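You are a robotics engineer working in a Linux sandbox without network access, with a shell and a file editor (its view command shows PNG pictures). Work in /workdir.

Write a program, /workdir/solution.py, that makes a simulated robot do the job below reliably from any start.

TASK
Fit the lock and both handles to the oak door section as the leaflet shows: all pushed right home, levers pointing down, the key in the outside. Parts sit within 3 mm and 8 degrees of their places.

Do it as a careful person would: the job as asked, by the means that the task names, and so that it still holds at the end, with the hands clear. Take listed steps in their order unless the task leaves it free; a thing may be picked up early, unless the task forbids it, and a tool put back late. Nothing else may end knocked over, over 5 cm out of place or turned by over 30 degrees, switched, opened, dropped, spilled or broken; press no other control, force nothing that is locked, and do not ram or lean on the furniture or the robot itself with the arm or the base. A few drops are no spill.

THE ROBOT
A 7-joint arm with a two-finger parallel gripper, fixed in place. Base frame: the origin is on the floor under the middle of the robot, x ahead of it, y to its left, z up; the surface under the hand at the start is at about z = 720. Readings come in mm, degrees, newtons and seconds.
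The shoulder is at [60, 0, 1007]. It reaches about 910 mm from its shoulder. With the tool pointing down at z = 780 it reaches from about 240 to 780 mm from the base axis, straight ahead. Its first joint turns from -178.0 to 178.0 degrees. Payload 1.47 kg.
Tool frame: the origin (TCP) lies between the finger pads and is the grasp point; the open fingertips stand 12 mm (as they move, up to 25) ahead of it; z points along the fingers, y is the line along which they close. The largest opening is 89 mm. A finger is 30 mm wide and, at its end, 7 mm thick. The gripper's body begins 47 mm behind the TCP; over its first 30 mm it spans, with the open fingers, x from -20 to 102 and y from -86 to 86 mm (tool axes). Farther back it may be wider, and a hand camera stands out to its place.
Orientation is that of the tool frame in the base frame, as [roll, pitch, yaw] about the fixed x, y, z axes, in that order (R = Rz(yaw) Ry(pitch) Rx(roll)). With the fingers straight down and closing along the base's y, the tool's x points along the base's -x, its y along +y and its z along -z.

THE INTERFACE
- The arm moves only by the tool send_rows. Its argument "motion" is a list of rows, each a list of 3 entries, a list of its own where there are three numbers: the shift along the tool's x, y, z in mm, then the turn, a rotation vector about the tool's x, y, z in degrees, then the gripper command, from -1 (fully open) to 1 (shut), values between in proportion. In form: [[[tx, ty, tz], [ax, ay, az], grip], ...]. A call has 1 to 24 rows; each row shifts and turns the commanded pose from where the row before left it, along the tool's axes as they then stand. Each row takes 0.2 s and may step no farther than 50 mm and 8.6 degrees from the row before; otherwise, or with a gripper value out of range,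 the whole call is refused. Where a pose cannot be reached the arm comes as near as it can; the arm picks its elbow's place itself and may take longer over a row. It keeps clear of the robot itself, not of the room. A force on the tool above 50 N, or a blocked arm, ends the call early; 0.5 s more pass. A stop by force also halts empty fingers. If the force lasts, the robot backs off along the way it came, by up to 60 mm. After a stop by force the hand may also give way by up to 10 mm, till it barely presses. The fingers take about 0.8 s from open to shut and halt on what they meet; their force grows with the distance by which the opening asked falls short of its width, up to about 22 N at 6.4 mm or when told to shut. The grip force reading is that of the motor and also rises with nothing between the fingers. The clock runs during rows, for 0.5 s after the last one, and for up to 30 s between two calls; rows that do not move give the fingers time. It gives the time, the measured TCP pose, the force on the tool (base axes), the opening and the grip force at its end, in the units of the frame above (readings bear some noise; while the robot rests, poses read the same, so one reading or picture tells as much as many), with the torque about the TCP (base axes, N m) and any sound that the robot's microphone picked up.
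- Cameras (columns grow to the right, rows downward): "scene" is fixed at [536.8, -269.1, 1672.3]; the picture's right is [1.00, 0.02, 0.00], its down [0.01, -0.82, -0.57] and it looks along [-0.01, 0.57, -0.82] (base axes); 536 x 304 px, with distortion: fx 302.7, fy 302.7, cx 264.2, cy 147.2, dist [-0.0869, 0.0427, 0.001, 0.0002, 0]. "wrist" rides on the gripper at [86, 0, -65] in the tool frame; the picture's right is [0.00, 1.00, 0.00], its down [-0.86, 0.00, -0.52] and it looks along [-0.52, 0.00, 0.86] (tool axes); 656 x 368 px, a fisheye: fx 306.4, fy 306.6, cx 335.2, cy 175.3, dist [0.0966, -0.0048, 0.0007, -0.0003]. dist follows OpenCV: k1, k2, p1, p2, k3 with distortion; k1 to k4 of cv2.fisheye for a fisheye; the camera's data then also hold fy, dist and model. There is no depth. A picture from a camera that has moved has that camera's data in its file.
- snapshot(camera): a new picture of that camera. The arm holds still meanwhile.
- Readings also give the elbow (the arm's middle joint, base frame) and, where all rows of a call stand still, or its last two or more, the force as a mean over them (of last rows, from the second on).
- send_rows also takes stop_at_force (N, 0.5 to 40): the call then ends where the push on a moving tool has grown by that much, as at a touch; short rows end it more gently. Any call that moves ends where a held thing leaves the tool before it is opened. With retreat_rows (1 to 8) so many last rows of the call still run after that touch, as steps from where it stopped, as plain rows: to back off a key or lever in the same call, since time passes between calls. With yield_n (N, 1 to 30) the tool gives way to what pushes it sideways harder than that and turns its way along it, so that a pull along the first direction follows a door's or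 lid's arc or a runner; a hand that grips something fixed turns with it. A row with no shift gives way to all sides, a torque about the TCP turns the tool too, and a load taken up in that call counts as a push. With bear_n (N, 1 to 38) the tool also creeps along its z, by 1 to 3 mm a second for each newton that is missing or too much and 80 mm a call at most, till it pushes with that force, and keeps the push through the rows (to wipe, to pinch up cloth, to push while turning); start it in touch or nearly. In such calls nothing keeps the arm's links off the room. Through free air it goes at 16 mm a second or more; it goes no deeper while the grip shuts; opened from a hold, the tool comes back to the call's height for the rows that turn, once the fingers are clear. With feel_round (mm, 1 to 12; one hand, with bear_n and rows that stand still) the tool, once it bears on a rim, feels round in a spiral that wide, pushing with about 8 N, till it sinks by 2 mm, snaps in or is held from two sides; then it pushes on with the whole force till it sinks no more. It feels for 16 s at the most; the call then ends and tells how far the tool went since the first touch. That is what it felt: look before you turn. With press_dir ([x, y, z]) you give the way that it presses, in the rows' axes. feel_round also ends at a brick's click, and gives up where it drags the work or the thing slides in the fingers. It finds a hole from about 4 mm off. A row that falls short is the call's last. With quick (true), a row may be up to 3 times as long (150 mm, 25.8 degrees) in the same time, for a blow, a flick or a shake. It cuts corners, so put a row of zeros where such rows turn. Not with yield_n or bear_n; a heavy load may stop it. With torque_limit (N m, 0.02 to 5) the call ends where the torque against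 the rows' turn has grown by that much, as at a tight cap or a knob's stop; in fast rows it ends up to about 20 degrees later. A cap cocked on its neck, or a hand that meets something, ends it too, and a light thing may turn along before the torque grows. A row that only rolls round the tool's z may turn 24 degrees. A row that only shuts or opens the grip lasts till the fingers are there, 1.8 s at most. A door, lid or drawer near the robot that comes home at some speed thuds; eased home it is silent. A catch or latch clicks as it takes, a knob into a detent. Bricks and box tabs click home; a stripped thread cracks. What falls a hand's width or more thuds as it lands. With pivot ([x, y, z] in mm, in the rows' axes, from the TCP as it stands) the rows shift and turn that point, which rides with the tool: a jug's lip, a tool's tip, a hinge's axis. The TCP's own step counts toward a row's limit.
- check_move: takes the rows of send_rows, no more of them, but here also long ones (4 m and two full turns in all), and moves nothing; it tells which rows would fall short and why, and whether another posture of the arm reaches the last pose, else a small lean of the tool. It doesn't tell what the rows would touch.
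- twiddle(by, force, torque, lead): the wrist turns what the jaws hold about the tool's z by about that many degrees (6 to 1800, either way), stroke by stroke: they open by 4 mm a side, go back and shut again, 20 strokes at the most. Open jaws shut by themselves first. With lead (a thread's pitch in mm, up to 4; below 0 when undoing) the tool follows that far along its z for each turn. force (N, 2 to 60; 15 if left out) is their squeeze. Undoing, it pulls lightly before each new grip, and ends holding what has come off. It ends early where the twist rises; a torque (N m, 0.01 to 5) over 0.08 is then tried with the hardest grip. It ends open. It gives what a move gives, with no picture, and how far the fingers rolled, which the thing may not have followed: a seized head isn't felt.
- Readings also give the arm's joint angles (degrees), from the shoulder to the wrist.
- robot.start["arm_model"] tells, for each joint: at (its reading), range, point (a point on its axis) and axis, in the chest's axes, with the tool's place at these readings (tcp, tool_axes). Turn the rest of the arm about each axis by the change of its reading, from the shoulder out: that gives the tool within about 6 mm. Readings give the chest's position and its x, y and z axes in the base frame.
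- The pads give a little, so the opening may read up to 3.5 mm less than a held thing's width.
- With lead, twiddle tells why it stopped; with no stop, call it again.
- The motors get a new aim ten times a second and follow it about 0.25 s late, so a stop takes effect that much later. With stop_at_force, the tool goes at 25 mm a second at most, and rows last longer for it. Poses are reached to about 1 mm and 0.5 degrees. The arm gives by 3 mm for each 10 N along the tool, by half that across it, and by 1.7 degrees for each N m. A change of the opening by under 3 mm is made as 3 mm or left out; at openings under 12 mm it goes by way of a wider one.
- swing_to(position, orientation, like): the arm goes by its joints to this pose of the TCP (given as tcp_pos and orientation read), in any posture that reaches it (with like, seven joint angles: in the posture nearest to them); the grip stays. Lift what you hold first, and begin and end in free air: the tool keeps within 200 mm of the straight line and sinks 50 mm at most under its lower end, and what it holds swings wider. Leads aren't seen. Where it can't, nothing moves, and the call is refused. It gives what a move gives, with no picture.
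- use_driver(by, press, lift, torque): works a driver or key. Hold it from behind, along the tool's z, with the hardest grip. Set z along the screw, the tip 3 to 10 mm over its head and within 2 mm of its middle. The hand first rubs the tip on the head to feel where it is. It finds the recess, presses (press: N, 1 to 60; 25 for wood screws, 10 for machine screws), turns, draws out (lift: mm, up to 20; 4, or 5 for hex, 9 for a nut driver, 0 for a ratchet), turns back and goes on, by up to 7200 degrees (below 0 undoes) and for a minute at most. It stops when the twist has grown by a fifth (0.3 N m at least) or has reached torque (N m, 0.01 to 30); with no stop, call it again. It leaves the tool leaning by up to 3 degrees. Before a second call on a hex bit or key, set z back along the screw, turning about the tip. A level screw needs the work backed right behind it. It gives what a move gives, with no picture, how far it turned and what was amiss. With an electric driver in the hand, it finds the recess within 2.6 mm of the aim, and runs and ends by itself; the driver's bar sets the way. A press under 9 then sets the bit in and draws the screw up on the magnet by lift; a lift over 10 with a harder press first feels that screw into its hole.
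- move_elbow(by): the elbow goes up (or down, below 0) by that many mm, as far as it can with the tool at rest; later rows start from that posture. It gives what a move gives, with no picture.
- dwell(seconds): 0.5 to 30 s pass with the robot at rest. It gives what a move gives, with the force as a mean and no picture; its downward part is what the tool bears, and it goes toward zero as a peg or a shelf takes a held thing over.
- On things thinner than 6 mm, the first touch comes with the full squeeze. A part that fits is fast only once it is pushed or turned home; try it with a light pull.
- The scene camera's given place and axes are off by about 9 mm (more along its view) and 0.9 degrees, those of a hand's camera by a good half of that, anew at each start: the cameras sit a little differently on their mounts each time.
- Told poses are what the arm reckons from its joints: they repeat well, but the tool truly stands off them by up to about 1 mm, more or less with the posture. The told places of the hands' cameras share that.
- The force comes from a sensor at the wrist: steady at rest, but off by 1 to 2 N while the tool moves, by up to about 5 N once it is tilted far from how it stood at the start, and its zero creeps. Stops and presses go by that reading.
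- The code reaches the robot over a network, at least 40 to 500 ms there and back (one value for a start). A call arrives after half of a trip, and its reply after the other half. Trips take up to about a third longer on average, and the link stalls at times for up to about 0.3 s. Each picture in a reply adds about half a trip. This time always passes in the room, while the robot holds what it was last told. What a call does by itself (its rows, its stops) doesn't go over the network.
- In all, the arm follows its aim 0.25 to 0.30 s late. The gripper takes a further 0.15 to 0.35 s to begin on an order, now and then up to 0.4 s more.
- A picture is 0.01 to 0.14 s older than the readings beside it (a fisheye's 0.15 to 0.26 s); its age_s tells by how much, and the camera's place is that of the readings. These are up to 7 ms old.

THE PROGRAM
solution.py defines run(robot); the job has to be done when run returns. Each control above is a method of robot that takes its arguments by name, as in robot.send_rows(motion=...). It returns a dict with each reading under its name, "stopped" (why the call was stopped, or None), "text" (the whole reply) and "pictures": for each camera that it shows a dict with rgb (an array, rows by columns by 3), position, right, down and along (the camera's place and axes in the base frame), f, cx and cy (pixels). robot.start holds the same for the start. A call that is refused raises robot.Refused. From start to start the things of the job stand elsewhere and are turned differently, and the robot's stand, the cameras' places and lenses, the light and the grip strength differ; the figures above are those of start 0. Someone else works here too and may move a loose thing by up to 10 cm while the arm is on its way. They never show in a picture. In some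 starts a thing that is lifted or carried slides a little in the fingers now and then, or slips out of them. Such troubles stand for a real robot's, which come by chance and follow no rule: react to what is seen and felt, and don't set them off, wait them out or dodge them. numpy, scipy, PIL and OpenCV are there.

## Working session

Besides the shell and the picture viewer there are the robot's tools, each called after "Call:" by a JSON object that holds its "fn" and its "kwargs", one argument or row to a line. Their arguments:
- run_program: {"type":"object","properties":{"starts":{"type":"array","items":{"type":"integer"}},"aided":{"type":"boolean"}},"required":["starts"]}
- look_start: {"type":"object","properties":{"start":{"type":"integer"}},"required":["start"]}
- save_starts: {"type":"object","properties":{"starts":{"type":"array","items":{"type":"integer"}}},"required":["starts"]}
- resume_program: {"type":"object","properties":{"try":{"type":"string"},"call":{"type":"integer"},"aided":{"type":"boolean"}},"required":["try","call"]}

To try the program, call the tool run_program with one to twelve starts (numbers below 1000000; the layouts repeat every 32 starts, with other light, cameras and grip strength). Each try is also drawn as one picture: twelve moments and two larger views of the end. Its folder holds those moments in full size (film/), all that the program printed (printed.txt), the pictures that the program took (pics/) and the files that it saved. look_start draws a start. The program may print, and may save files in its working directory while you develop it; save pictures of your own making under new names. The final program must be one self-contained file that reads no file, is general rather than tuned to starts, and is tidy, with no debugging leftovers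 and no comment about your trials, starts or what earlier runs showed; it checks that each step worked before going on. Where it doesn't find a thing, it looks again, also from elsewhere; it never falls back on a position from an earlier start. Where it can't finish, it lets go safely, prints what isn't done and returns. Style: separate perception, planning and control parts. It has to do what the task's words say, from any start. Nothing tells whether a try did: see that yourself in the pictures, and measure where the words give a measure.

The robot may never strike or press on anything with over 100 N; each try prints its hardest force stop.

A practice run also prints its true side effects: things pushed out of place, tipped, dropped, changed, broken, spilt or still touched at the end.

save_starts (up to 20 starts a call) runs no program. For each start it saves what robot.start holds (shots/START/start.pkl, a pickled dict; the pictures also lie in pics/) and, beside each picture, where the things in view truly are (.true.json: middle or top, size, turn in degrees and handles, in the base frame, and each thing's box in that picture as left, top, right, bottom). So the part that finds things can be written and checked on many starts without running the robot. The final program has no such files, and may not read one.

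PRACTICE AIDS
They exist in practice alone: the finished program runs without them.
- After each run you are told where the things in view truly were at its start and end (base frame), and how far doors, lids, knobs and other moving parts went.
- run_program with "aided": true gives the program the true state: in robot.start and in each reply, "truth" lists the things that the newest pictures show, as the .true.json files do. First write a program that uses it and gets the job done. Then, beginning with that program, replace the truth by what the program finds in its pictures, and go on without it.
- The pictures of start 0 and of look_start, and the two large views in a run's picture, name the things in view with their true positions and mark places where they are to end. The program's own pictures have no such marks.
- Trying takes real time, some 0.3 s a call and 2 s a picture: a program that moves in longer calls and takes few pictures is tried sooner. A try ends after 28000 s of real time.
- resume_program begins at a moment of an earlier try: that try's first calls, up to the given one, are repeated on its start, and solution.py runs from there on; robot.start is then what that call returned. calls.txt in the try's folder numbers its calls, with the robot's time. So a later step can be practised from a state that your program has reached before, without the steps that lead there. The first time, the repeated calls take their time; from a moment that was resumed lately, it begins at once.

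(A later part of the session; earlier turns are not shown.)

```bash
cd /workdir; cat src/job.py
```

```text
# =============================================================================
# Control: the job
# =============================================================================

TOUCH = 4.0                         # N
PUSHES = 10, 10, 16, 25             # N, for a part that stays out
MOST_FEEDS = 9
MOST_MOVES = 90
MOST_SEARCHES = 4                   # of the whole bench, for one part
MOST_SETBACKS = 7                   # with one part


class Job:
    """Finds the parts, and fits them one by one."""

    def __init__(self, robot):
        self.arm, self.scene, self.load, self.searches = Arm(robot), Scene(), None, 0
        self.planner = Planner(Kinematics(robot.start), self.arm.mount, self.scene)

    # ---- going and looking ----

    def travel(self, goal):
        """Go to the goal by a free way; whether there is one."""
        load = self.load and (self.load.part.shape, self.load.held)
        obstacles = self.planner.obstacles(self.load and self.load.part)
        if self.planner.gap(self.arm.tool, self.arm.width, obstacles, 0, load) < 0:
            self.arm.slide(raised(self.arm.tool, 40 * Z), 4, TOUCH)
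        legs = self.planner.route(self.arm.tool, self.arm.q, goal, self.arm.width, obstacles, load)
        arrived = legs is not None and all(map(self.arm.go, legs))
        self.feel_load()
        if legs is not None and not arrived:
            raise Setback("the arm was stopped on its way")
        return arrived

    def go_to(self, goal):
        if not self.travel(goal):
            raise Setback("there is no free way")

    def look_from(self, poses):
        return [self.arm.picture() for T in poses if self.travel(T)]

    def survey(self):
        """Find the door, set the camera's place by it, and find all else."""
        pictures = []
        for views, spots in self.planner.door_searches():
            pictures += self.look_from(views)
            if self.scene.find_door(spots, pictures):
                break
        else:
            raise Setback("the door section is not to be seen")
        pictures += self.look_from(self.planner.bench_views(0))
        self.scene.calibrate(pictures)
        self.scene.find_missing(pictures, self.scene.door.centre, BENCH_RADIUS)
        self.scene.calibrate(pictures + self.look_from(self.planner.door_views((-1, 1))))

    def search(self, pictures=()):
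        """Look for what is missing: round the place where it was lost, or else over the whole bench, each time from other places."""
        lost, self.scene.lost = self.scene.lost, []
        self.searches = 0 if lost else self.searches + 1
        centre, radius = (np.r_[lost[0].centre[:2], self.scene.height], 250) if lost else (self.scene.door.centre, BENCH_RADIUS)
        at_door = self.scene.door.distance(centre[None], 160) < 160
        pictures = [*pictures, *self.look_from(self.planner.wide_views(centre) if lost else self.planner.bench_views(self.searches))]
        close = self.look_from(self.planner.door_views((-1, 1))) if at_door else []
        self.scene.review(pictures + close, centre, radius)
        if not lost:
            self.scene.map_bench(pictures)
        for item in lost if close else ():
            self.scene.find_hanging(item, close)
        self.scene.find_missing(pictures + close, centre, radius, tumbled=True)
        self.scene.lost = []
        if close and self.scene.inspect(close):
            self.make_good((-1, 1))

    def examine(self, thing, count):
        """Look closely at this thing and its neighbours, and more widely for any that are gone."""
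        pictures = self.look_from(self.planner.views_round(thing, count))
        self.scene.review(pictures, thing.centre, 130)
        if self.scene.lost:
            self.search(pictures)
            raise Setback("something is not where it was")
        return pictures

    # ---- holding ----

    def feel_load(self):
        """Tell by the opening whether the load is still between the pads as it was."""
        if self.load and not self.load.in_doubt and abs(self.arm.width - self.load.contact.width) > 3.5:
            self.arm.rest(5)
            self.load.in_doubt = True
        if self.load and self.arm.width < 1.2:
            part, self.load, part.T = self.load.part, None, self.arm.tool @ self.load.held
            part.home = self.planner.entered(part)
            self.scene.forget(part)
            self.arm.open_to(12)
            raise Setback(f"the {part.kind.name} slipped from the fingers")

    def watch_load(self):
        """Take a picture, and see in it how the load sits in the fingers."""
        self.feel_load()
        picture, part = self.arm.picture(), self.load.part
        self.load.see(picture.in_tool_frame(self.scene.without(part)))
        part.T = picture.tool @ self.load.held
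        return picture

    def trust_load(self, site):
        """A load whose pose is in doubt goes nowhere but onto the bench."""
        if self.load.in_doubt and site.base is not None:
            raise Setback(f"the {self.load.part.kind.name} has moved far in the fingers")

    def held_grip(self):
        return Grip(self.load.contact, inv(self.load.held), 0.0, self.load.exact)

    def pick(self, part, move):
        take, grip = move.take, move.grip
        self.arm.open_to(take.opening)
        self.go_to(raised(take.tool, APPROACH * take.away))
        try:
            for gap, step in ((20, 4), (0, 1.0)):
                if not self.scene.confirm(part, self.arm.picture()):
                    raise Setback(f"the {part.kind.name} is not where it was")
                goal = raised(part.T @ grip.tool, gap * take.away)
                if not self.arm.slide(goal, step, TOUCH) and gap_between(self.arm.tool, goal)[0] > 2.5:
                    raise Setback(f"the hand met something on its way to the {part.kind.name}")
            self.scene.confirm(part, self.arm.picture())
            load = Load(part, grip, self.arm.tool)
            self.arm.open_to(0)
            if abs(self.arm.width - grip.width) > 2.5:
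                raise Setback(f"the fingers did not close right on the {part.kind.name}")
            load.see(self.arm.picture().in_tool_frame(self.scene.without(part)))
            if not self.arm.slide(raised(self.arm.tool, take.lift), 4, 14) and self.arm.rest(5) > 1.2:
                raise Setback(f"the {part.kind.name} does not come up")
        except Setback:
            part.failed.append(grip)
            self.let_go(take)
            raise
        self.load = load
        self.watch_load()

    def let_go(self, stance):
        self.load = None
        self.arm.open_to(stance.opening)
        self.arm.slide(raised(self.arm.tool, 12 * stance.away), 3)
        self.arm.slide(raised(self.arm.tool, (APPROACH - 12) * stance.away), 12)

    def park(self):
        """Put the load away, and make good whatever it has pushed out of place."""
        self.watch_load()
        move = self.planner.parking(self.load.part, self.held_grip(), self.load.in_doubt)
        with contextlib.suppress(Setback):
            if move is not None:
                self.put(move)
        if self.load:
            self.set_down()
        if self.scene.fitted():
            self.make_good((-1, 1))

    def set_down(self):
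        """Lower the load onto a free spot of the bench, however it comes to lie."""
        part = self.load.part
        any(self.travel(T) for T in self.planner.over_free_spots(part, self.load.held))
        height = apply(self.arm.tool @ self.load.held, part.shape.outline)[:, 2].min() - self.scene.height
        self.arm.slide(raised(self.arm.tool, -(height + 10) * Z), 1.5, TOUCH)
        part.T = self.arm.tool @ self.load.held
        self.let_go(Stance(self.arm.tool, Z, self.arm.width + 12, 0))

    def nudge(self, part, attempt):
        """Push or drag the part to where the fingers have room; each attempt goes another way."""
        nudges = list(itertools.islice(self.planner.nudges(part), attempt + 1))
        if not nudges:
            raise Setback(f"there is no way to get at the {part.kind.name}")
        start, shove, on_top = nudges[-1]
        self.arm.open_to(0)
        self.go_to(raised(start, APPROACH * Z))
        if self.arm.slide(raised(start, 4 * on_top * Z), 3, TOUCH):
            if on_top:
                self.arm.press(raised(start, -6 * Z), 4)
            before = self.arm.tool
            self.arm.slide(raised(self.arm.tool, shove - 1.3 * on_top * Z), 2, 8)
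            part.T = raised(part.T, (self.arm.tool - before)[:3, 3] * (1, 1, 0) - 6 * (not on_top) * unit(shove))
        self.arm.slide(raised(self.arm.tool, APPROACH * Z), 8)

    # ---- putting in ----

    def sound(self, site):
        """Touch the door's top with the load's leading end, which tells its height better than a picture."""
        load, touches = self.load, []
        for resting, point in self.planner.soundings(load.part.kind, site):
            if not touches:
                self.go_to(raised(resting, 16 * Z) @ inv(load.held))
                self.watch_load()
                self.trust_load(site)
            self.arm.slide(raised(resting, 3 * Z) @ inv(load.held), 2, TOUCH)
            touches.append((self.arm.touch_down(8, 0.6), point))
            self.arm.slide(raised(self.arm.tool, 8 * Z), 4)
        self.arm.slide(raised(self.arm.tool, -30 * site.way), 10)
        load.touches = [] if any(tool is None for tool, _ in touches) else touches

    def aim(self, site):
        """Look at the load and the site; where the load has to go, by the arm's own reckoning."""
        picture, load = self.watch_load(), self.load
        told = picture.tool
        target = told @ inv(self.scene.register(picture, site.base)) @ self.scene.target(load.part, site, picture)
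        if load.touches and site.sideways:
            heights = [apply(inv(self.scene.door.T) @ tool @ load.held, point)[2] for tool, point in load.touches]
            roll = np.degrees((heights[0] - heights[-1]) / (2 * FITTINGS[load.part.kind].pegs or 1))
            target = nudged(target, site.way, 0, np.mean(heights) - (target - site.T)[2, 3], roll)
            load.in_doubt |= abs(np.mean(heights)) > 5
        self.trust_load(site)
        return target

    def approach(self, site):
        """Bring the load right before its site; where it has to go."""
        for _ in range(4):
            self.trust_load(site)
            if site.sideways:
                self.sound(site)
            self.go_to(raised(site.T, -(site.depth + 24) * site.way) @ inv(self.load.held))
            self.lead(self.aim(site), site, site.depth + 5, 4)
            target = self.aim(site)
            if self.load.touches or not site.sideways:
                return target
            self.lead(target, site, site.depth + 24, 4, None)
        raise Setback(f"the {self.load.part.kind.name} doesn't stay put in the fingers")

    def short_of(self, target, site):
        return (target - self.arm.tool @ self.load.held)[:3, 3] @ site.way

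    def lead(self, target, site, short, step, force=TOUCH):
        """Lead the load to this far short of the target; how far short it comes to be."""
        self.arm.slide(raised(target, -short * site.way) @ inv(self.load.held), step, force)
        return self.short_of(target, site)

    def feed(self, target, site, short, end):
        """Lead the load on from this far short of the target, slowly at first; how far short it comes to be."""
        for goal, step in ((max(end, short - 12), 0.6), (end, 1.2)):
            if short > goal and (short := self.lead(target, site, goal, step)) > goal + 1:
                break
        return short

    def work_in(self, site, end, enough):
        """Lead the load in; how far short it comes to be. A lead-in moves it as it pushes; on a rim it feels round."""
        aim, short = self.approach(site), site.depth + 5
        offset, feels = np.zeros(3), itertools.cycle(FEELS)
        feel = next(feels)
        for _ in range(MOST_FEEDS if site.depth else 1):
            target = nudged(raised(aim, offset), site.way, *feel)
            self.lead(target, site, short, 1.0, None)
            unloaded = self.arm.force
            short = self.feed(target, site, short, end)
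            if enough <= short < 15 and FITTINGS[self.load.part.kind].pegs:
                self.arm.feel_in(site.way, 2, 10)
                return self.short_of(target, site)
            if short < enough:
                break
            push = self.arm.force - unloaded
            sideways = push - (push @ site.way) * site.way
            if np.linalg.norm(sideways) > 0.6 and np.linalg.norm(offset + 0.6 * unit(sideways)) < 3:
                offset = offset + 0.6 * unit(sideways)
            else:
                feel = next(feels)
            short = self.lead(target, site, short + 2.5, 1.5, None)
            self.watch_load()
            if self.load.in_doubt:
                break
        return short

    def put(self, move):
        """Bring the load to its site, and let it go once it is borne there; whether that worked.

        The spindle slides more easily than the first lever goes on, so that lever is pressed home while it bears on it.
        """
        site, part = move.site, self.load.part
        end, enough = (move.leave.short, FITTINGS[part.kind].most_short + 1.5) if site.home is not None else (-1.5, 3) if site.base else (-6, 12)
        lever = part.kind is LEVER and site.home is not None
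        first_lever = lever and self.scene.unfitted(LEVER) == 2
        for _ in range(2):
            short = self.work_in(site, 15, 17) if first_lever else self.work_in(site, end, enough)
            if first_lever and short < 17 and self.arm.touch_down(6, 2) is not None or lever and short < enough:
                self.arm.press(raised(self.arm.tool, (short - end + 3) * (site.way + 0.04 * first_lever * Z)), 10)
                short = self.short_of(site.T, site)
            if short < enough and (not site.sideways or self.arm.touch_down(6, 1.5) is not None):
                self.feel_load()
                self.scene.place(part, site, max(short, 0))
                self.let_go(move.leave)
                return True
            self.arm.slide(raised(self.arm.tool, (self.short_of(site.T, site) - site.depth - 24) * site.way), 3)
        return False

    def push(self, part, way, force):
        """Push a part that is in the door towards its home, with the fingers."""
        opening, above, start, end = self.planner.pushing(part, way)
        self.arm.open_to(opening)
        self.go_to(above)
        picture = self.arm.picture()
        bias = picture.tool.copy() @ inv(self.scene.register(picture, self.scene.door))
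        if self.arm.slide(bias @ start, 4, TOUCH):
            self.arm.press(bias @ end, force)
            part.T = self.scene.home_of(part)
            self.arm.slide(bias @ raised(end, -10 * way), 5)
        self.arm.slide(raised(self.arm.tool, APPROACH * Z), 15)

    def make_good(self, sides):
        """Look at the door from these sides, and push home whatever stands out; whether all is home."""
        pushes = Counter()
        while proud := self.scene.inspect(self.look_from(self.planner.door_views(sides))):
            carriers = [part for part in proud if part.kind.through]        # other parts ride on these
            if any(pushes[part] == len(PUSHES) for part in proud):
                return False
            for part in carriers or proud:
                self.push(part, self.scene.way_home(part), PUSHES[pushes[part]])
                pushes[part] += 1
            sides = (-1, 1)
        return True

    def advance(self, part, attempt):
        """Move the part once: into the door, or to where it can be taken better."""
        self.scene.reconsider(part, self.examine(part, 3))
        move = self.planner.next_move(part) or self.planner.clearing(part)
        if (move is None or len(part.failed) == 3) and not self.scene.in_holder(part):
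            part.failed.clear()
            self.nudge(part, attempt)
            move = None
        if move is None:
            raise Setback(f"the fingers had no room at the {part.kind.name}")
        if move.site and move.site.base in self.scene.of(*BOARDS):
            self.examine(Thing(part.shape, move.site.T), 2)
        self.pick(part, move)
        move = move.site and self.planner.carry_on(part, self.held_grip(), move)
        if move is None:
            return self.park()
        if not self.put(move):
            raise Setback(f"the {part.kind.name} does not go in")
        if part.home is not None:
            self.push(part, move.site.way, 10)
            self.make_good(self.scene.sides_of(move.site.way) if part.kind.anchor is None else (-1, 1))

    def next_step(self):
        """The kinds of part that the first unfinished step still needs."""
        return next(filter(None, ([kind for kind in kinds if self.scene.unfitted(kind)] for kinds in STEPS)), [])

    def assemble(self):
        """Work through the steps, going back to one that has come undone; whether all is home in the end."""
        setbacks = Counter()
        for _ in range(MOST_MOVES):
            kinds = self.next_step()
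            loose = [part for part in self.scene.of(*kinds) if part.home is None and setbacks[part] < MOST_SETBACKS]
            part = min(loose, key=lambda part: (setbacks[part], not self.scene.at_door(part), kinds.index(part.kind)), default=None)
            searches = MOST_SEARCHES if any(map(self.scene.lacks, kinds)) and not part else 2 * bool(kinds)
            try:
                if self.load:
                    self.park()
                elif self.scene.lost or self.scene.missing() and self.searches < searches:
                    self.search()
                elif part:
                    self.advance(part, setbacks[part])
                elif kinds or setbacks[None, 0] >= 3:
                    break
                elif self.make_good((-1, 1)) and not self.next_step():
                    return True
                else:
                    raise Setback("not all parts are home")
            except (Setback, self.arm.robot.Refused) as setback:
                print(f"Trying again: {setback}.")
                setbacks[part or (None, len(kinds))] += 1
        return False

    def withdraw(self):
        """Leave nothing in the hand, and the hand clear."""
        with contextlib.suppress(Setback, self.arm.robot.Refused):
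            if self.load:
                self.set_down()
            if (rise := self.scene.height + 330 - self.arm.tool[2, 3]) > 0:
                self.travel(raised(self.arm.tool, rise * Z))

    def run(self):
        done = False
        try:
            self.survey()
            done = self.assemble()
        except (Setback, self.arm.robot.Refused) as setback:
            print(f"Giving up: {setback}.")
        finally:
            self.withdraw()
            undone = [kind.name for kinds in STEPS for kind in kinds for _ in range(self.scene.unfitted(kind))]
            print("All parts are fitted and home." if done else
                  f"Not fitted: {', '.join(undone)}." if undone else "Not all parts could be pushed right home.")


def run(robot):
    Job(robot).run()
```

```bash
cd /workdir; cat src/plan.py
```

```text
# =============================================================================
# Planning: free paths, views, and how to move a part
# =============================================================================

ARM_RADIUS = 58.0
APPROACH = 60.0                     # length of the straight way to and from a grip
LEAST_GAP = 0.9
LONGEST_SWING = 50.0                # degrees, of any joint but the last
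REGRIP_COST = 3.0
OVERHANG = 6.0                      # of a part's leading end, when it is to touch the door's top


def raised(T, offset):
    """The pose moved by this offset in the base frame."""
    return shift(offset) @ T


def steepness(poses):
    """The angles between the tool's z and straight down."""
    return np.degrees(np.arccos(np.clip(-poses[..., 2, 2], -1, 1)))


def in_steps(A, B, length, angle):
    """Poses from A, left out, to B in even steps that are no larger than these."""
    count = max(1, int(np.ceil(np.max(np.divide(gap_between(A, B), (length, angle))))))
    return [blend(A, B, k / count) for k in range(1, count + 1)]


def runs_to_ends(poses):
    """For each pose of a path, how far it is along the path from the start and from the end."""
    run = np.cumsum([0] + [np.dot(gap_between(A, B), (1, 1.5)) for A, B in zip(poses, poses[1:])])
    return run, run[-1] - run


def refined(poses, least):
    """The path in steps that shrink to this length towards its ends."""
    room = np.minimum(*runs_to_ends(poses))
    steps = least + 0.3 * np.minimum(room[:-1], room[1:])
    return poses[:1] + [T for A, B, step in zip(poses, poses[1:], steps) for T in in_steps(A, B, step, step / 1.5)]


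def nudged(T, way, sideways, upwards, roll):
    """The pose moved across the way, and rolled about it."""
    about = frame(T[:3, 3], Z if abs(way[2]) < 0.7 else T[:3, 1], way)
    return about @ twist((upwards, sideways, 0, 0, 0, roll)) @ inv(about) @ T


class Leg:
    """A piece of a way: tool poses to follow and, if the arm may swing there instead, the posture at its end."""

    def __init__(self, poses, posture=None):
        self.poses, self.posture = poses, posture


class Site:
    """A place for a part on a base, if any, reached straight along way; it meets something from depth short of it on."""

    def __init__(self, local, base=None, way=-Z, depth=0.0, cost=0.0, home=None):
        self.local, self.base, self.way, self.depth, self.cost, self.home = local, base, way, depth, cost, home

    @property
    def T(self):
        return self.local if self.base is None else self.base.T @ self.local

    @property
    def sideways(self):
        return abs(self.way[2]) < 0.7


class Stance:
    """The tool's pose where it takes or leaves a part, and the way by which the open hand comes or goes.

    A part that is taken comes free by the shift lift; one that is left is still short of its site by short.
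    """

    def __init__(self, tool, away, opening, cost):
        self.tool, self.away, self.opening, self.cost, self.lift, self.short = tool, away, opening, cost, None, 0.0


class Move:
    """A part taken with a grip and left at a site, or just anywhere if that is None."""

    def __init__(self, grip, take, site, leave, cost):
        self.grip, self.take, self.site, self.leave, self.cost = grip, take, site, leave, cost


class Planner:
    """Finds ways for the arm among the things of the scene."""

    def __init__(self, kinematics, mount, scene):
        self.kinematics, self.mount, self.scene = kinematics, mount, scene
        column = Shape().prism(arc((0, 0), 80, count=13)[:-1], -270, 80).prism(arc((0, 0), 175, count=13)[:-1], -400, -264)
        self.body = Thing(column, shift(kinematics.shoulder))

    def obstacles(self, *left_out):
        return [*self.scene.without(*left_out), *self.scene.walls]

    def postures(self, poses, near=None):
        """Postures for the poses, and whether the arm takes them with ease."""
        q, reached = self.kinematics.inverse(np.array(poses), near)
        return q, reached & (q[:, 1] > -32) & (np.abs(q[:, 2]) < 60) & (q[:, 5] > 12) & (np.abs(q[:, 6]) < 170)

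    def gap(self, tool, opening, obstacles, limit, load=None):
        """The least gap, up to limit, from the obstacles and the bench to the hand and its load."""
        hand = Thing(hand_shape(round(opening)), tool)
        for thing in [hand] if load is None else [hand, Thing(load[0], tool @ load[1])]:
            limit = min(limit, apply(thing.T, thing.shape.outline)[:, 2].min() - self.scene.height)
            for obstacle in (*obstacles, self.body):
                limit = thing.clearance(obstacle, limit) if limit > -1 else limit
        return limit

    def arm_gap(self, q, obstacles, limit):
        """The least gap, up to limit, from the obstacles and the bench to the forearm in these postures."""
        joints = self.kinematics.forward(q)[1].swapaxes(0, 1)
        axis = np.r_[np.linspace(joints[3], joints[5], 9), np.linspace(joints[5], joints[6], 3)].reshape(-1, 3)
        gaps = [obstacle.distance(axis, ARM_RADIUS + limit + 1) for obstacle in obstacles]
        return min(limit, min([axis[:, 2].min() - self.scene.height, *gaps]) - ARM_RADIUS)

    def arm_is_free(self, poses, obstacles, least_gap=5):
        q, reached = self.postures(poses)
        return reached.all() and self.arm_gap(q, obstacles, least_gap) >= least_gap

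    # ---- paths ----

    def route(self, start, posture, goal, opening, obstacles, load=None):
        """Legs that lead freely from start, in this posture, to the goal; None if there are none."""
        end, reached = self.postures([goal])
        for caution in (1, 0.25) if reached[0] else ():
            for tops in self.tops(start, goal, lambda T: self.gap(T, opening, obstacles, 30, load)):
                (first, last), reached = self.kinematics.inverse(tops, np.r_[[posture], end], tuck=(0, 0.3))
                if (reached[0] or gap_between(start, tops[0])[0] < 1) and (self.postures(tops[1:])[1][0] if caution == 1 else reached[1]):
                    sweep = np.linspace(first, last, int(np.abs(last - first).max() / 4) + 2)
                    rise, descent = [start, *in_steps(start, tops[0], 25, 6)], [tops[1], *in_steps(tops[1], goal, 25, 6)]
                    poses = [*rise, *self.kinematics.forward(sweep)[0][1:-1], *descent]
                    if self.is_free(poses, sweep, opening, obstacles, load, caution):
                        if load is None and len(sweep) > 5:
                            return self.legs(rise, sweep, descent, 10 * caution ** 0.5)
                        return [Leg(refined(poses, 10 * caution ** 0.5)[1:])]
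        return None

    def legs(self, rise, sweep, descent, step):
        """A way up, across and down as legs; the sweep is cut into swings so short that they hardly bulge."""
        across = [*self.kinematics.forward(sweep)[0][:-1], descent[0]]
        pieces = np.array_split(np.arange(1, len(sweep)), int(np.abs(sweep[-1] - sweep[0])[:6].max() / LONGEST_SWING) + 1)
        up, down = ([Leg(refined(poses, step)[1:])] if gap_between(poses[0], poses[-1])[0] > 1 else [] for poses in (rise, descent))
        return [*up, *(Leg([across[k] for k in piece], sweep[piece[-1]]) for piece in pieces), *down]

    def tops(self, start, goal, room):
        """Yield pairs of poses over the start and the goal: right over them, nearer to the robot, and where there is most room."""
        def inward(T, pull):
            outward = (T[:3, 3] - self.kinematics.shoulder) * (1, 1, 0)
            return -np.clip(np.linalg.norm(outward) - 420, 0, pull) * unit(outward)

        def roomiest(T):
            return max((70 * level(angle) for angle in range(0, 360, 45)),
                       key=lambda lean: min(room(raised(T, share * (lean + 200 * Z))) - 25 * share for share in (0.1, 0.2, 0.35, 0.5, 0.7)))

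        for pull in (0, 70, 160, None):
            leans = [roomiest(T) if pull is None else inward(T, pull) for T in (start, goal)]
            for height in self.scene.height + np.array([0, 130, 200, 270, 340, 420])[int(gap_between(start, goal)[0] > 100):]:
                yield np.array([raised(T, max(0, height - T[2, 3]) * Z + lean) for T, lean in zip((start, goal), leans)])

    def is_free(self, poses, sweep, opening, obstacles, load, caution):
        """Whether a path keeps clear of everything, the more so the farther it is from its ends."""
        q, reached = self.kinematics.inverse(np.array(poses))
        reached[0] = True
        if self.arm_gap(np.r_[q[reached], sweep], obstacles, 4) < self.arm_gap(np.r_[q[:1], sweep[:1]], obstacles, 6) - 2:
            return False
        poses = refined(poses, 4)
        needs = np.clip(0.15 * caution * np.minimum(*runs_to_ends(poses)) - 1, -0.5, 20 * caution ** 0.5)
        order = np.argsort(np.arange(len(poses)) * 0.618 % 1)
        return all(self.gap(poses[k], opening, obstacles, needs[k], load) >= needs[k] for k in order)

    # ---- views ----

    def viewpoint(self, target, side, slant, distance):
        """The tool's pose from which the camera sees the target just clear of the fingers.

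        The camera stands towards the heading side from the target, slant degrees off the vertical.
        """
        sight = self.mount.T[:3, :3] @ apply(turn(X, 8), Z)
        T = frame((0, 0, 0), level(side), -Z) @ turn(Y, np.degrees(np.arctan2(-sight[0], sight[2])) - slant)
        return raised(T, target - apply(T, self.mount.T[:3, 3] + distance * sight))

    def views(self, target, options, least_gap=25):
        """Of the options (side, slant, distance), in their order, the tool poses that are reached and free."""
        poses, obstacles = [self.viewpoint(target, *option) for option in options], self.obstacles()
        for T, q, reached in zip(poses, *self.postures(poses)):
            if reached and self.arm_gap(q, obstacles, self.gap(T, FULL_OPENING, obstacles, least_gap)) >= least_gap:
                yield T

    def one_view_each(self, wishes):
        """For each (target, side, slant, distance) the view asked for, or one much like it."""
        changes = sorted(itertools.product((0, -20, 20), (0, -9, 9, -18, 18)), key=lambda change: np.abs(change) @ (1, 2.1))
        for target, side, slant, distance in wishes:
            yield from itertools.islice(self.views(target, [(side + a, slant + b, distance + 1.5 * abs(b)) for a, b in changes]), 1)

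    def door_searches(self):
        """Rounds of views from high over the bench, each with the spots at which the door may stand."""
        base = self.kinematics.shoulder * (1, 1, 0) + BENCH_HEIGHT * Z
        spots = spots_round(base, 700)
        for sides in ((55, 25, -5), (-35, 10, 40, 80), (110, -65)):
            yield self.one_view_each((base + 500 * level(side), side, 2, 500) for side in sides), spots[cdist(spots, [base])[:, 0] > 300]

    def bench_views(self, round_number):
        """A near and a far row of views along the bench; they differ from round to round."""
        ahead, stagger = heading(self.scene.foot[:3, 0]), (0, 50, -50)[round_number % 3]
        rows = [(-70, y, 14) for y in (-340, -120, 120, 340)] + [(150, y, -14) for y in (340, 120, -120, -340)]
        return self.one_view_each((apply(self.scene.foot, (x - abs(stagger), y + stagger, 0)), ahead - stagger / 2, slant, 405)
                                  for x, y, slant in rows)

    def door_views(self, sides):
        """Two close views of each of these sides of the door."""
        ahead = heading(self.scene.door.T[:3, 0])
        return self.one_view_each((apply(self.scene.door.T, (x, 30 * side, -50)), ahead + side * swing, slant, distance)
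                                  for side in sides for x, swing, slant, distance in ((-10, 115, 32, 235), (10, 62, 50, 215)))

    def wide_views(self, centre):
        ahead = heading(centre - self.kinematics.shoulder)
        return self.one_view_each((centre, ahead + swing, slant, 390) for swing, slant in ((-70, 18), (0, -10), (70, 18)))

    def views_round(self, item, count):
        """Tool poses for close looks at the item from different sides."""
        options = itertools.product(range(0, 360, 30), (-25, -5, 15, 35), (200, 270))
        points, others = apply(item.T, item.shape.points), self.scene.without(item)
        poses = list(self.views(item.centre, list(options), 35))
        eyes = np.array([apply(T, self.mount.T[:3, 3]) for T in poses]).reshape(-1, 3)
        shown = np.array([1 - np.any([other.hides(eye, points) for other in others], 0).mean() for eye in eyes])
        worth, chosen = 3 * shown - np.linalg.norm(eyes - item.centre, axis=1) / 200 - steepness(np.array(poses)) / 100, []
        for _ in range(min(count, len(poses))):
            spread = cdist(unit(eyes - item.centre), unit(eyes[chosen] - item.centre)).min(1, initial=0.9)
            chosen.append(np.argmax(worth + 2 * spread))
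        return sorted((poses[k] for k in chosen), key=lambda T: wrap(heading(T[:, 0]) - heading(item.centre)))

    # ---- moving parts ----

    def stance(self, tool, part, width, openings, obstacles):
        """The best way for the open hand to or from a part that it holds with the tool at this pose."""
        tight, best = self.gap(tool, width, obstacles, 4), None
        for opening, away in itertools.product(openings, (-tool[:3, 2], Z)) if tight > LEAST_GAP else ():
            opening, gap = min(opening, FULL_OPENING), tight
            poses = [raised(tool, length * away) for length in (0, 8, 20, 38, APPROACH)]
            for T in poses:
                if gap > LEAST_GAP:
                    gap = Thing(hand_shape(round(opening)), T).clearance(part, self.gap(T, opening, obstacles, gap))
            cost = (4 - gap) / 2.5 + (openings[0] - opening) / 30
            if gap > LEAST_GAP and (best is None or cost < best.cost - 0.05) and self.arm_is_free(poses[::4], obstacles):
                best = Stance(tool, away, opening, cost)
            if best is not None and gap >= tight - 0.1:
                break
        return best

    def lifts(self, part, obstacles):
        """The shifts by which the part comes free: straight up if it can, else aslant."""
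        def room(way):
            return min(Thing(part.shape, raised(part.T, way)).clearance(other, 0) for other in obstacles)

        least, up = room(0 * Z) - 1.5, self.scene.lift_needed(part) * Z
        ways = [up] + [up + lean * level(angle) for lean in (20, 60) for angle in range(0, 360, 45)]
        free = (way for way in ways if all(room(share * way) >= least for share in (0.1, 0.25, 0.5, 1)))
        first = next(free, up)
        return [up] if first is up else [first, *itertools.islice(free, 2)]

    def taking(self, part, grip, lifts, obstacles):
        tool = part.T @ grip.tool
        stance = self.stance(tool, part, grip.width, (grip.width + 16, grip.width + 9), obstacles)
        for lift in lifts if stance else ():
            way_up = [raised(tool, share * lift) for share in (0.3, 0.6, 1)]
            if all(self.gap(T, grip.width, obstacles, 1) >= 1 for T in way_up) and self.arm_is_free(way_up[-1:], obstacles):
< truncated line 270 >
                return stance
        return None

    def leaving(self, kind, grip, site, obstacles):
        most_short = FITTINGS[kind].most_short if site.home is not None else 0
        for short in np.arange(max(0, most_short - 24), most_short + 0.1, 1.0):
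            T = raised(site.T, -short * site.way)
            if short == most_short or self.gap(T @ grip.tool, grip.width, obstacles, 1.5) >= 1.5:
                break
        stance = self.stance(T @ grip.tool, Thing(kind.shape, T), grip.width, (grip.width + 9,), obstacles)
        way_in = [raised(site.T @ grip.tool, -length * site.way) for length in np.linspace(short + 4, site.depth + 20, 4)]
        if stance is None or any(self.gap(T, grip.width, obstacles, 1) < 1 for T in way_in) or not self.arm_is_free(way_in[-1:], obstacles):
            return None
        stance.short, stance.cost = short, stance.cost + short / max(most_short, 1)
        return stance

    def strain(self, tools, widths):
        """The cost of these tool poses, by their steepness and a low wrist; endless where the hand would dip into the bench."""
        up, corners = tools[:, 2, :3], np.concatenate([solid.corners for solid in hand_shape(0).solids[6:]])
        tips = up[:, 2] * fingertip(widths) - np.abs(up[:, 0]) * PAD_HALF - np.abs(up[:, 1]) * (widths / 2 + 7.5)
        clear = tools[:, 2, 3] + np.minimum(tips, (up @ corners.T).min(1)) > self.scene.height + LEAST_GAP
        wrist = tools[:, 2, 3] - WRIST_LENGTH * up[:, 2] - self.scene.height
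        return np.where(clear & (steepness(tools) < 100), (steepness(tools) / 45) ** 2 + (130 - wrist).clip(0) / 20, np.inf)

    def grips(self, part):
        """The part's grips, but for those much like the ones that have just failed."""
        return [grip for grip in FITTINGS[part.kind].grips
                if all(np.trace(grip.tool.T[:3, :3] @ failed.tool[:3, :3]) < 2.85 for failed in part.failed[-2:])]

    def grip_costs(self, part, grips):
        tools, widths = np.array([grip.tool for grip in grips]), np.array([grip.width for grip in grips])
        return np.array([grip.cost for grip in grips]) + (0 if part is None else self.strain(part.T @ tools, widths))

    def pairs(self, part, sites, grips, take):
        """Yield (least cost, site, grip) for all that the arm reaches, the cheapest first; the part is None if it is held."""
        costs = self.grip_costs(part, grips)
        grips, costs = list(itertools.compress(grips, np.isfinite(costs))), costs[np.isfinite(costs)]
        tools, widths = np.reshape([grip.tool for grip in grips], (-1, 4, 4)), np.array([grip.width for grip in grips])
        ends = np.array([site.T @ tools for site in sites])
        costs = np.array([costs + site.cost + self.strain(poses, widths) for site, poses in zip(sites, ends)])
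        costs[np.einsum("sgij,j,si->sg", ends[..., :3, :3], self.mount.T[:3, 3], [site.way for site in sites]) > 20] = np.inf
        order = np.transpose(np.unravel_index(np.argsort(costs, None)[:np.isfinite(costs).sum()], costs.shape))
        possible, known = np.ones(len(grips), bool), np.full(len(grips), part is None)
        while len(order := order[possible[order[:, 1]]]):
            new = np.unique(order[:100, 1][~known[order[:100, 1]]])
            if len(new):
                possible[new], known[new] = self.postures(part.T @ tools[new])[1], True
                continue
            batch, order = order[:100], order[100:]
            for s, k in batch[self.postures(ends[batch[:, 0], batch[:, 1]])[1]]:
                possible[k] = part is None or take(grips[k]) is not None
                yield costs[s, k], sites[s], grips[k] if possible[k] else None

    def best_move(self, part, sites, grips, obstacles, held, rivals, onward=lambda site: 0):
        """The cheapest of the first few ways to bring the part to one of the sites; onward tells the cost from a site on."""
        lifts = [] if held else self.lifts(part, obstacles)
        take = lru_cache(None)(lambda grip: None if held else self.taking(part, grip, lifts, obstacles))
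        moves, rests, pairs = [], {}, self.pairs(None if held else part, sites, grips, take) if sites and grips else ()
        for cost, site, grip in itertools.islice(pairs, 2500 if rivals == 1 else 12000):
            if len(moves) >= rivals or len(rests) > 24:
                break
            if grip and np.isfinite(rests.get(site, 0)):
                leave = self.leaving(part.kind, grip, site, obstacles)
                if leave and site not in rests:
                    rests[site] = onward(site)
                if leave and np.isfinite(rests[site]):
                    moves.append(Move(grip, take(grip), site, leave, cost + leave.cost + rests[site] + (0 if held else take(grip).cost)))
        return min(moves, key=lambda move: move.cost, default=None)

    def homes(self, kind):
        """The sites in the door that still lack a part of this kind."""
        door, taken = self.scene.door, [item.home for item in self.scene.of(kind)]
        return [Site(home @ twin, door, sign * (door.T @ home)[:3, :3] @ kind.entry, FITTINGS[kind].depth, home=k)
                for k, home in enumerate(self.scene.homes(kind)) if k not in taken
                for twin in kind.twins for sign in (1, -1)[:1 + kind.through]]

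    def entered(self, part):
        """The home that the part has begun to go into, or None."""
        return next((site.home for site in self.homes(part.kind) if np.all(np.less(gap_between(site.T, part.T), (site.depth, 6)))), None)

    def vacant(self, part, sites):
        others = [other for other in self.scene.without(part) if other.kind in PARTS + LEAFLETS and other.home is None]
        return [site for site in sites if all(Thing(part.shape, site.T).clearance(other, 6) >= 6 for other in others)]

    def bench_sites(self, part, attitudes):
        """Sites at free spots of the bench; the later spots and attitudes count for less."""
        return self.vacant(part, [Site(shift(spot) @ T, cost=0.1 * n + 0.3 * (k // 2))
                                  for n, spot in enumerate(self.scene.free_spots(part, 3))
                                  for k, attitude in enumerate(attitudes) for T in resting(part.shape, [attitude], 30)])

    def stations(self, part):
        """Sites where the part can be set down to be taken anew, this time as it has to be held."""
        kind, sites = part.kind, []
        if kind in (PLATE, ROSE):
            return self.bench_sites(part, [turn(Y, roll) @ twin for roll in (0, -20, 20, -40, 40) for twin in kind.twins])
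        if kind not in (LOCK, LEVER):
            return self.open_sites(part)
        for board in self.scene.of(*BOARDS):
            sites += [Site(T, board, depth=58 if kind is LEVER else 28) for T in board.kind.holders.get(kind, ())]
        if kind is LOCK and not self.scene.fitted():
            sites += [Site(shift(0, 0, 6.5) @ turn(Z, a) @ turn(X, b) @ shift(0, 0, 35), self.scene.door, cost=1.0)
                      for a in (0, 180) for b in (-90, 90)]
        return self.vacant(part, sites)

    def open_sites(self, part):
        """Sites where the part would lie much as it does now, but with room all round."""
        attitudes = {tuple(T[2].round(2) + 0): T for T in (attitude @ twin for attitude in part.kind.attitudes for twin in part.kind.twins)}
        return self.bench_sites(part, sorted(attitudes.values(), key=lambda T: -T[2, :3] @ part.T[2, :3])[:2])

    def next_move(self, part, grip=None, stops=2, at=None):
        """The part's next move on its way into the door, with so many stops at most; None if there is none.

        grip is the one in which it is held by now; at is a pose for a rough plan from there.
        """
        held, start, obstacles = grip is not None, part if at is None else Item(part.kind, at), self.obstacles(part)
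        grips, rough = [grip] if held else self.grips(start), at is not None
        move = self.best_move(start, self.vacant(part, self.homes(part.kind)), [grip for grip in grips if grip.exact], obstacles, held, 1 if rough else 30)
        for later, sites in enumerate((self.stations, self.open_sites)[:stops]):
            def onward(site):
                rest = self.next_move(part, None, later, site.T)
                return np.inf if rest is None else rest.cost + REGRIP_COST

            if move is None or move.cost > (2 * later + 1) * (REGRIP_COST + 2):
                detour = self.best_move(start, sites(part), grips, obstacles, held, 1 if rough else (8, 2)[later], onward)
                move = min(filter(None, (move, detour)), key=lambda move: move.cost, default=None)
        return move

    def carry_on(self, part, grip, move):
        """The move as planned, with the grip as it has turned out; failing that, a new one."""
        obstacles = self.obstacles(part)
        return self.best_move(part, [move.site], [grip], obstacles, True, 1) or self.next_move(part, grip)

    def clearing(self, part):
        """A move that merely takes the part, with any grip that serves; None if there is none."""
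        grips, obstacles = self.grips(part), self.obstacles(part)
        costs, lifts = self.grip_costs(part, grips), self.lifts(part, obstacles)
        for k in np.argsort(costs)[:np.isfinite(costs).sum()]:
            if take := self.taking(part, grips[k], lifts, obstacles):
                return Move(grips[k], take, None, None, costs[k])
        return None

    def parking(self, part, grip, in_doubt):
        """A move that leaves the held part where it stands or lies securely, or None."""
        sites = self.open_sites(part) + ([] if in_doubt else self.stations(part))
        return self.best_move(part, sites, [grip], self.obstacles(part), True, 8)

    def ways_out(self, part, obstacles):
        """Level shifts by which the part can slide to where it has more room, the best first."""
        outline, middle = apply(part.T, part.shape.outline[::3]), part.centre
        walls = np.concatenate([apply(other.T, other.shape.outline) for other in obstacles])
        walls = walls[walls[:, 2] > outline[:, 2].min() + 3]
        least = min(part.clearance(other, 0) for other in obstacles) - 1

        def worth(way):
            gaps = cdist((outline + way)[:, :2], walls[:, :2]) - 0.15 * (walls[:, 2] - middle[2]).clip(0)
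            room = min(gaps.min(), 30) + min(self.scene.inland(middle + way) - 80, 0)
            return room - 0.1 * np.linalg.norm(way) - 0.3 * max(0, abs(np.linalg.norm((middle + way)[:2]) - 530) - 170)

        ways = sorted((length * level(angle) for length in (25, 45, 80, 120) for angle in range(0, 360, 20)), key=worth, reverse=True)
        return (way for way in ways if all(Thing(part.shape, raised(part.T, share * way + Z)).clearance(other, 0) >= least
                                           for share in (0.1, 0.25, 0.5, 0.75, 1) for other in obstacles))

    def nudges(self, part):
        """Yield (tool pose, shift, whether on top) for pushing the part into the open with the shut fingers, or dragging it there."""
        obstacles, spheres = self.obstacles(part), part.shape.spheres
        middle = apply(part.T, spheres[np.argmax(spheres[:, 3]), :3]) * (1, 1, 0)
        outline = apply(part.T, part.shape.outline)
        leans = [-Z, *(0.5 * level(heading(middle) + angle) - Z for angle in range(0, 360, 60))]
        for way in self.ways_out(part, obstacles):
            ahead, aside = unit(way), np.cross(Z, unit(way))
            lane = outline[np.abs((outline - middle) @ aside) < PAD_HALF]
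            rear, low, top = ((lane - middle) @ ahead).min(), lane[:, 2].min(), lane[:, 2].max()
            tips = [(middle + (rear - back) * ahead + height * Z, False) for height in np.linspace(low + 2, top - 4, 3) for back in (10, 18)]
            tips += [(middle + offset + top * Z, True) for offset in (0 * Z, 7 * ahead, 7 * aside, -7 * aside)]
            for (tip, on_top), lean, x in itertools.product(tips, leans, (aside, -aside, ahead, -ahead)):
                T = frame(tip - fingertip(0) * unit(lean), x, lean)
                T = raised(T, (PAD_HALF * abs(T[2, 0]) + 7.5 * abs(T[2, 1])) * Z)
                shove = way if on_top else way + 8 * ahead
                poses = [raised(T, offset) for offset in (0 * Z, shove / 2, shove, 25 * Z, APPROACH * Z, shove + APPROACH * Z)]
                if (all(self.gap(P, 0, obstacles, 1) >= 1 for P in poses) and self.arm_is_free(poses[::2], obstacles)
                        and (on_top or all(Thing(hand_shape(0), P).clearance(part, 1) >= 1 for P in (T, poses[3])))):
                    yield T, shove, on_top
                    break

    def over_free_spots(self, part, held):
        """Poses of the tool, pointing down, that hold the part a little over free spots of the bench."""
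        for spot, swing in itertools.product(self.scene.free_spots(part, 3), (0, 60, -60)):
            T = frame(spot, level(heading(spot) + swing), -Z)
            outline = apply(T @ held, part.shape.outline)
            yield raised(T, spot - np.r_[outline[:, :2].mean(0), outline[:, 2].min() - APPROACH])

    def soundings(self, kind, site):
        """Poses of the part with its leading end, or each peg in turn, on the door's top; with each, the point that touches."""
        fitting, door = FITTINGS[kind], self.scene.door.T
        up, across = door[:3, 2], np.cross(site.way, door[:3, 2])
        for side in (-1, 1) if fitting.pegs else (0,):
            foot = side * fitting.pegs * across - OVERHANG / 2 * site.way
            point = apply(inv(site.T), site.T[:3, 3] + fitting.front * site.way - fitting.sole * up + foot)
            T = nudged(site.T, site.way, 0, 0, 8 * side)
            yield raised(T, door[:3, 3] + (OVERHANG - 22) * site.way + foot - apply(T, point)), point

    def pushing(self, part, way):
        """The opening, and the tool's poses over, before and at the end of a push that brings the part home.

        A lever hangs on the spindle so that it would take that along; a push that rises lifts it free.
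        """
        fitting, home, slack = FITTINGS[part.kind], self.scene.home_of(part), self.scene.slack(part)
        back = apply(home, fitting.back * (1, np.sign(way @ home[:3, 1]) if part.kind.through else 1, 1))
        tip, run = fingertip(fitting.straddle), max((home - part.T)[:3, 3] @ way, 0) + (4 if part.kind is LEVER else 8)
        if part.kind is LOCK:
            end = frame(back + tip * Z, home[:3, 0] + home[:3, 1], -Z)
        else:
            end = frame(back - PAD_HALF * way + (tip - 5) * Z, -way, -Z)
        rise = 0.15 if self.scene.unfitted(LEVER) else min(1.5, 20 / run)
        course = way + (part.kind is LEVER and not slack) * rise * Z
        start, beyond = raised(end, -run * course), 0 if slack or part.kind.through or part.kind is KEY else 3
        return fitting.straddle, raised(start, 45 * Z), start, raised(end, (beyond - slack) * course)
```

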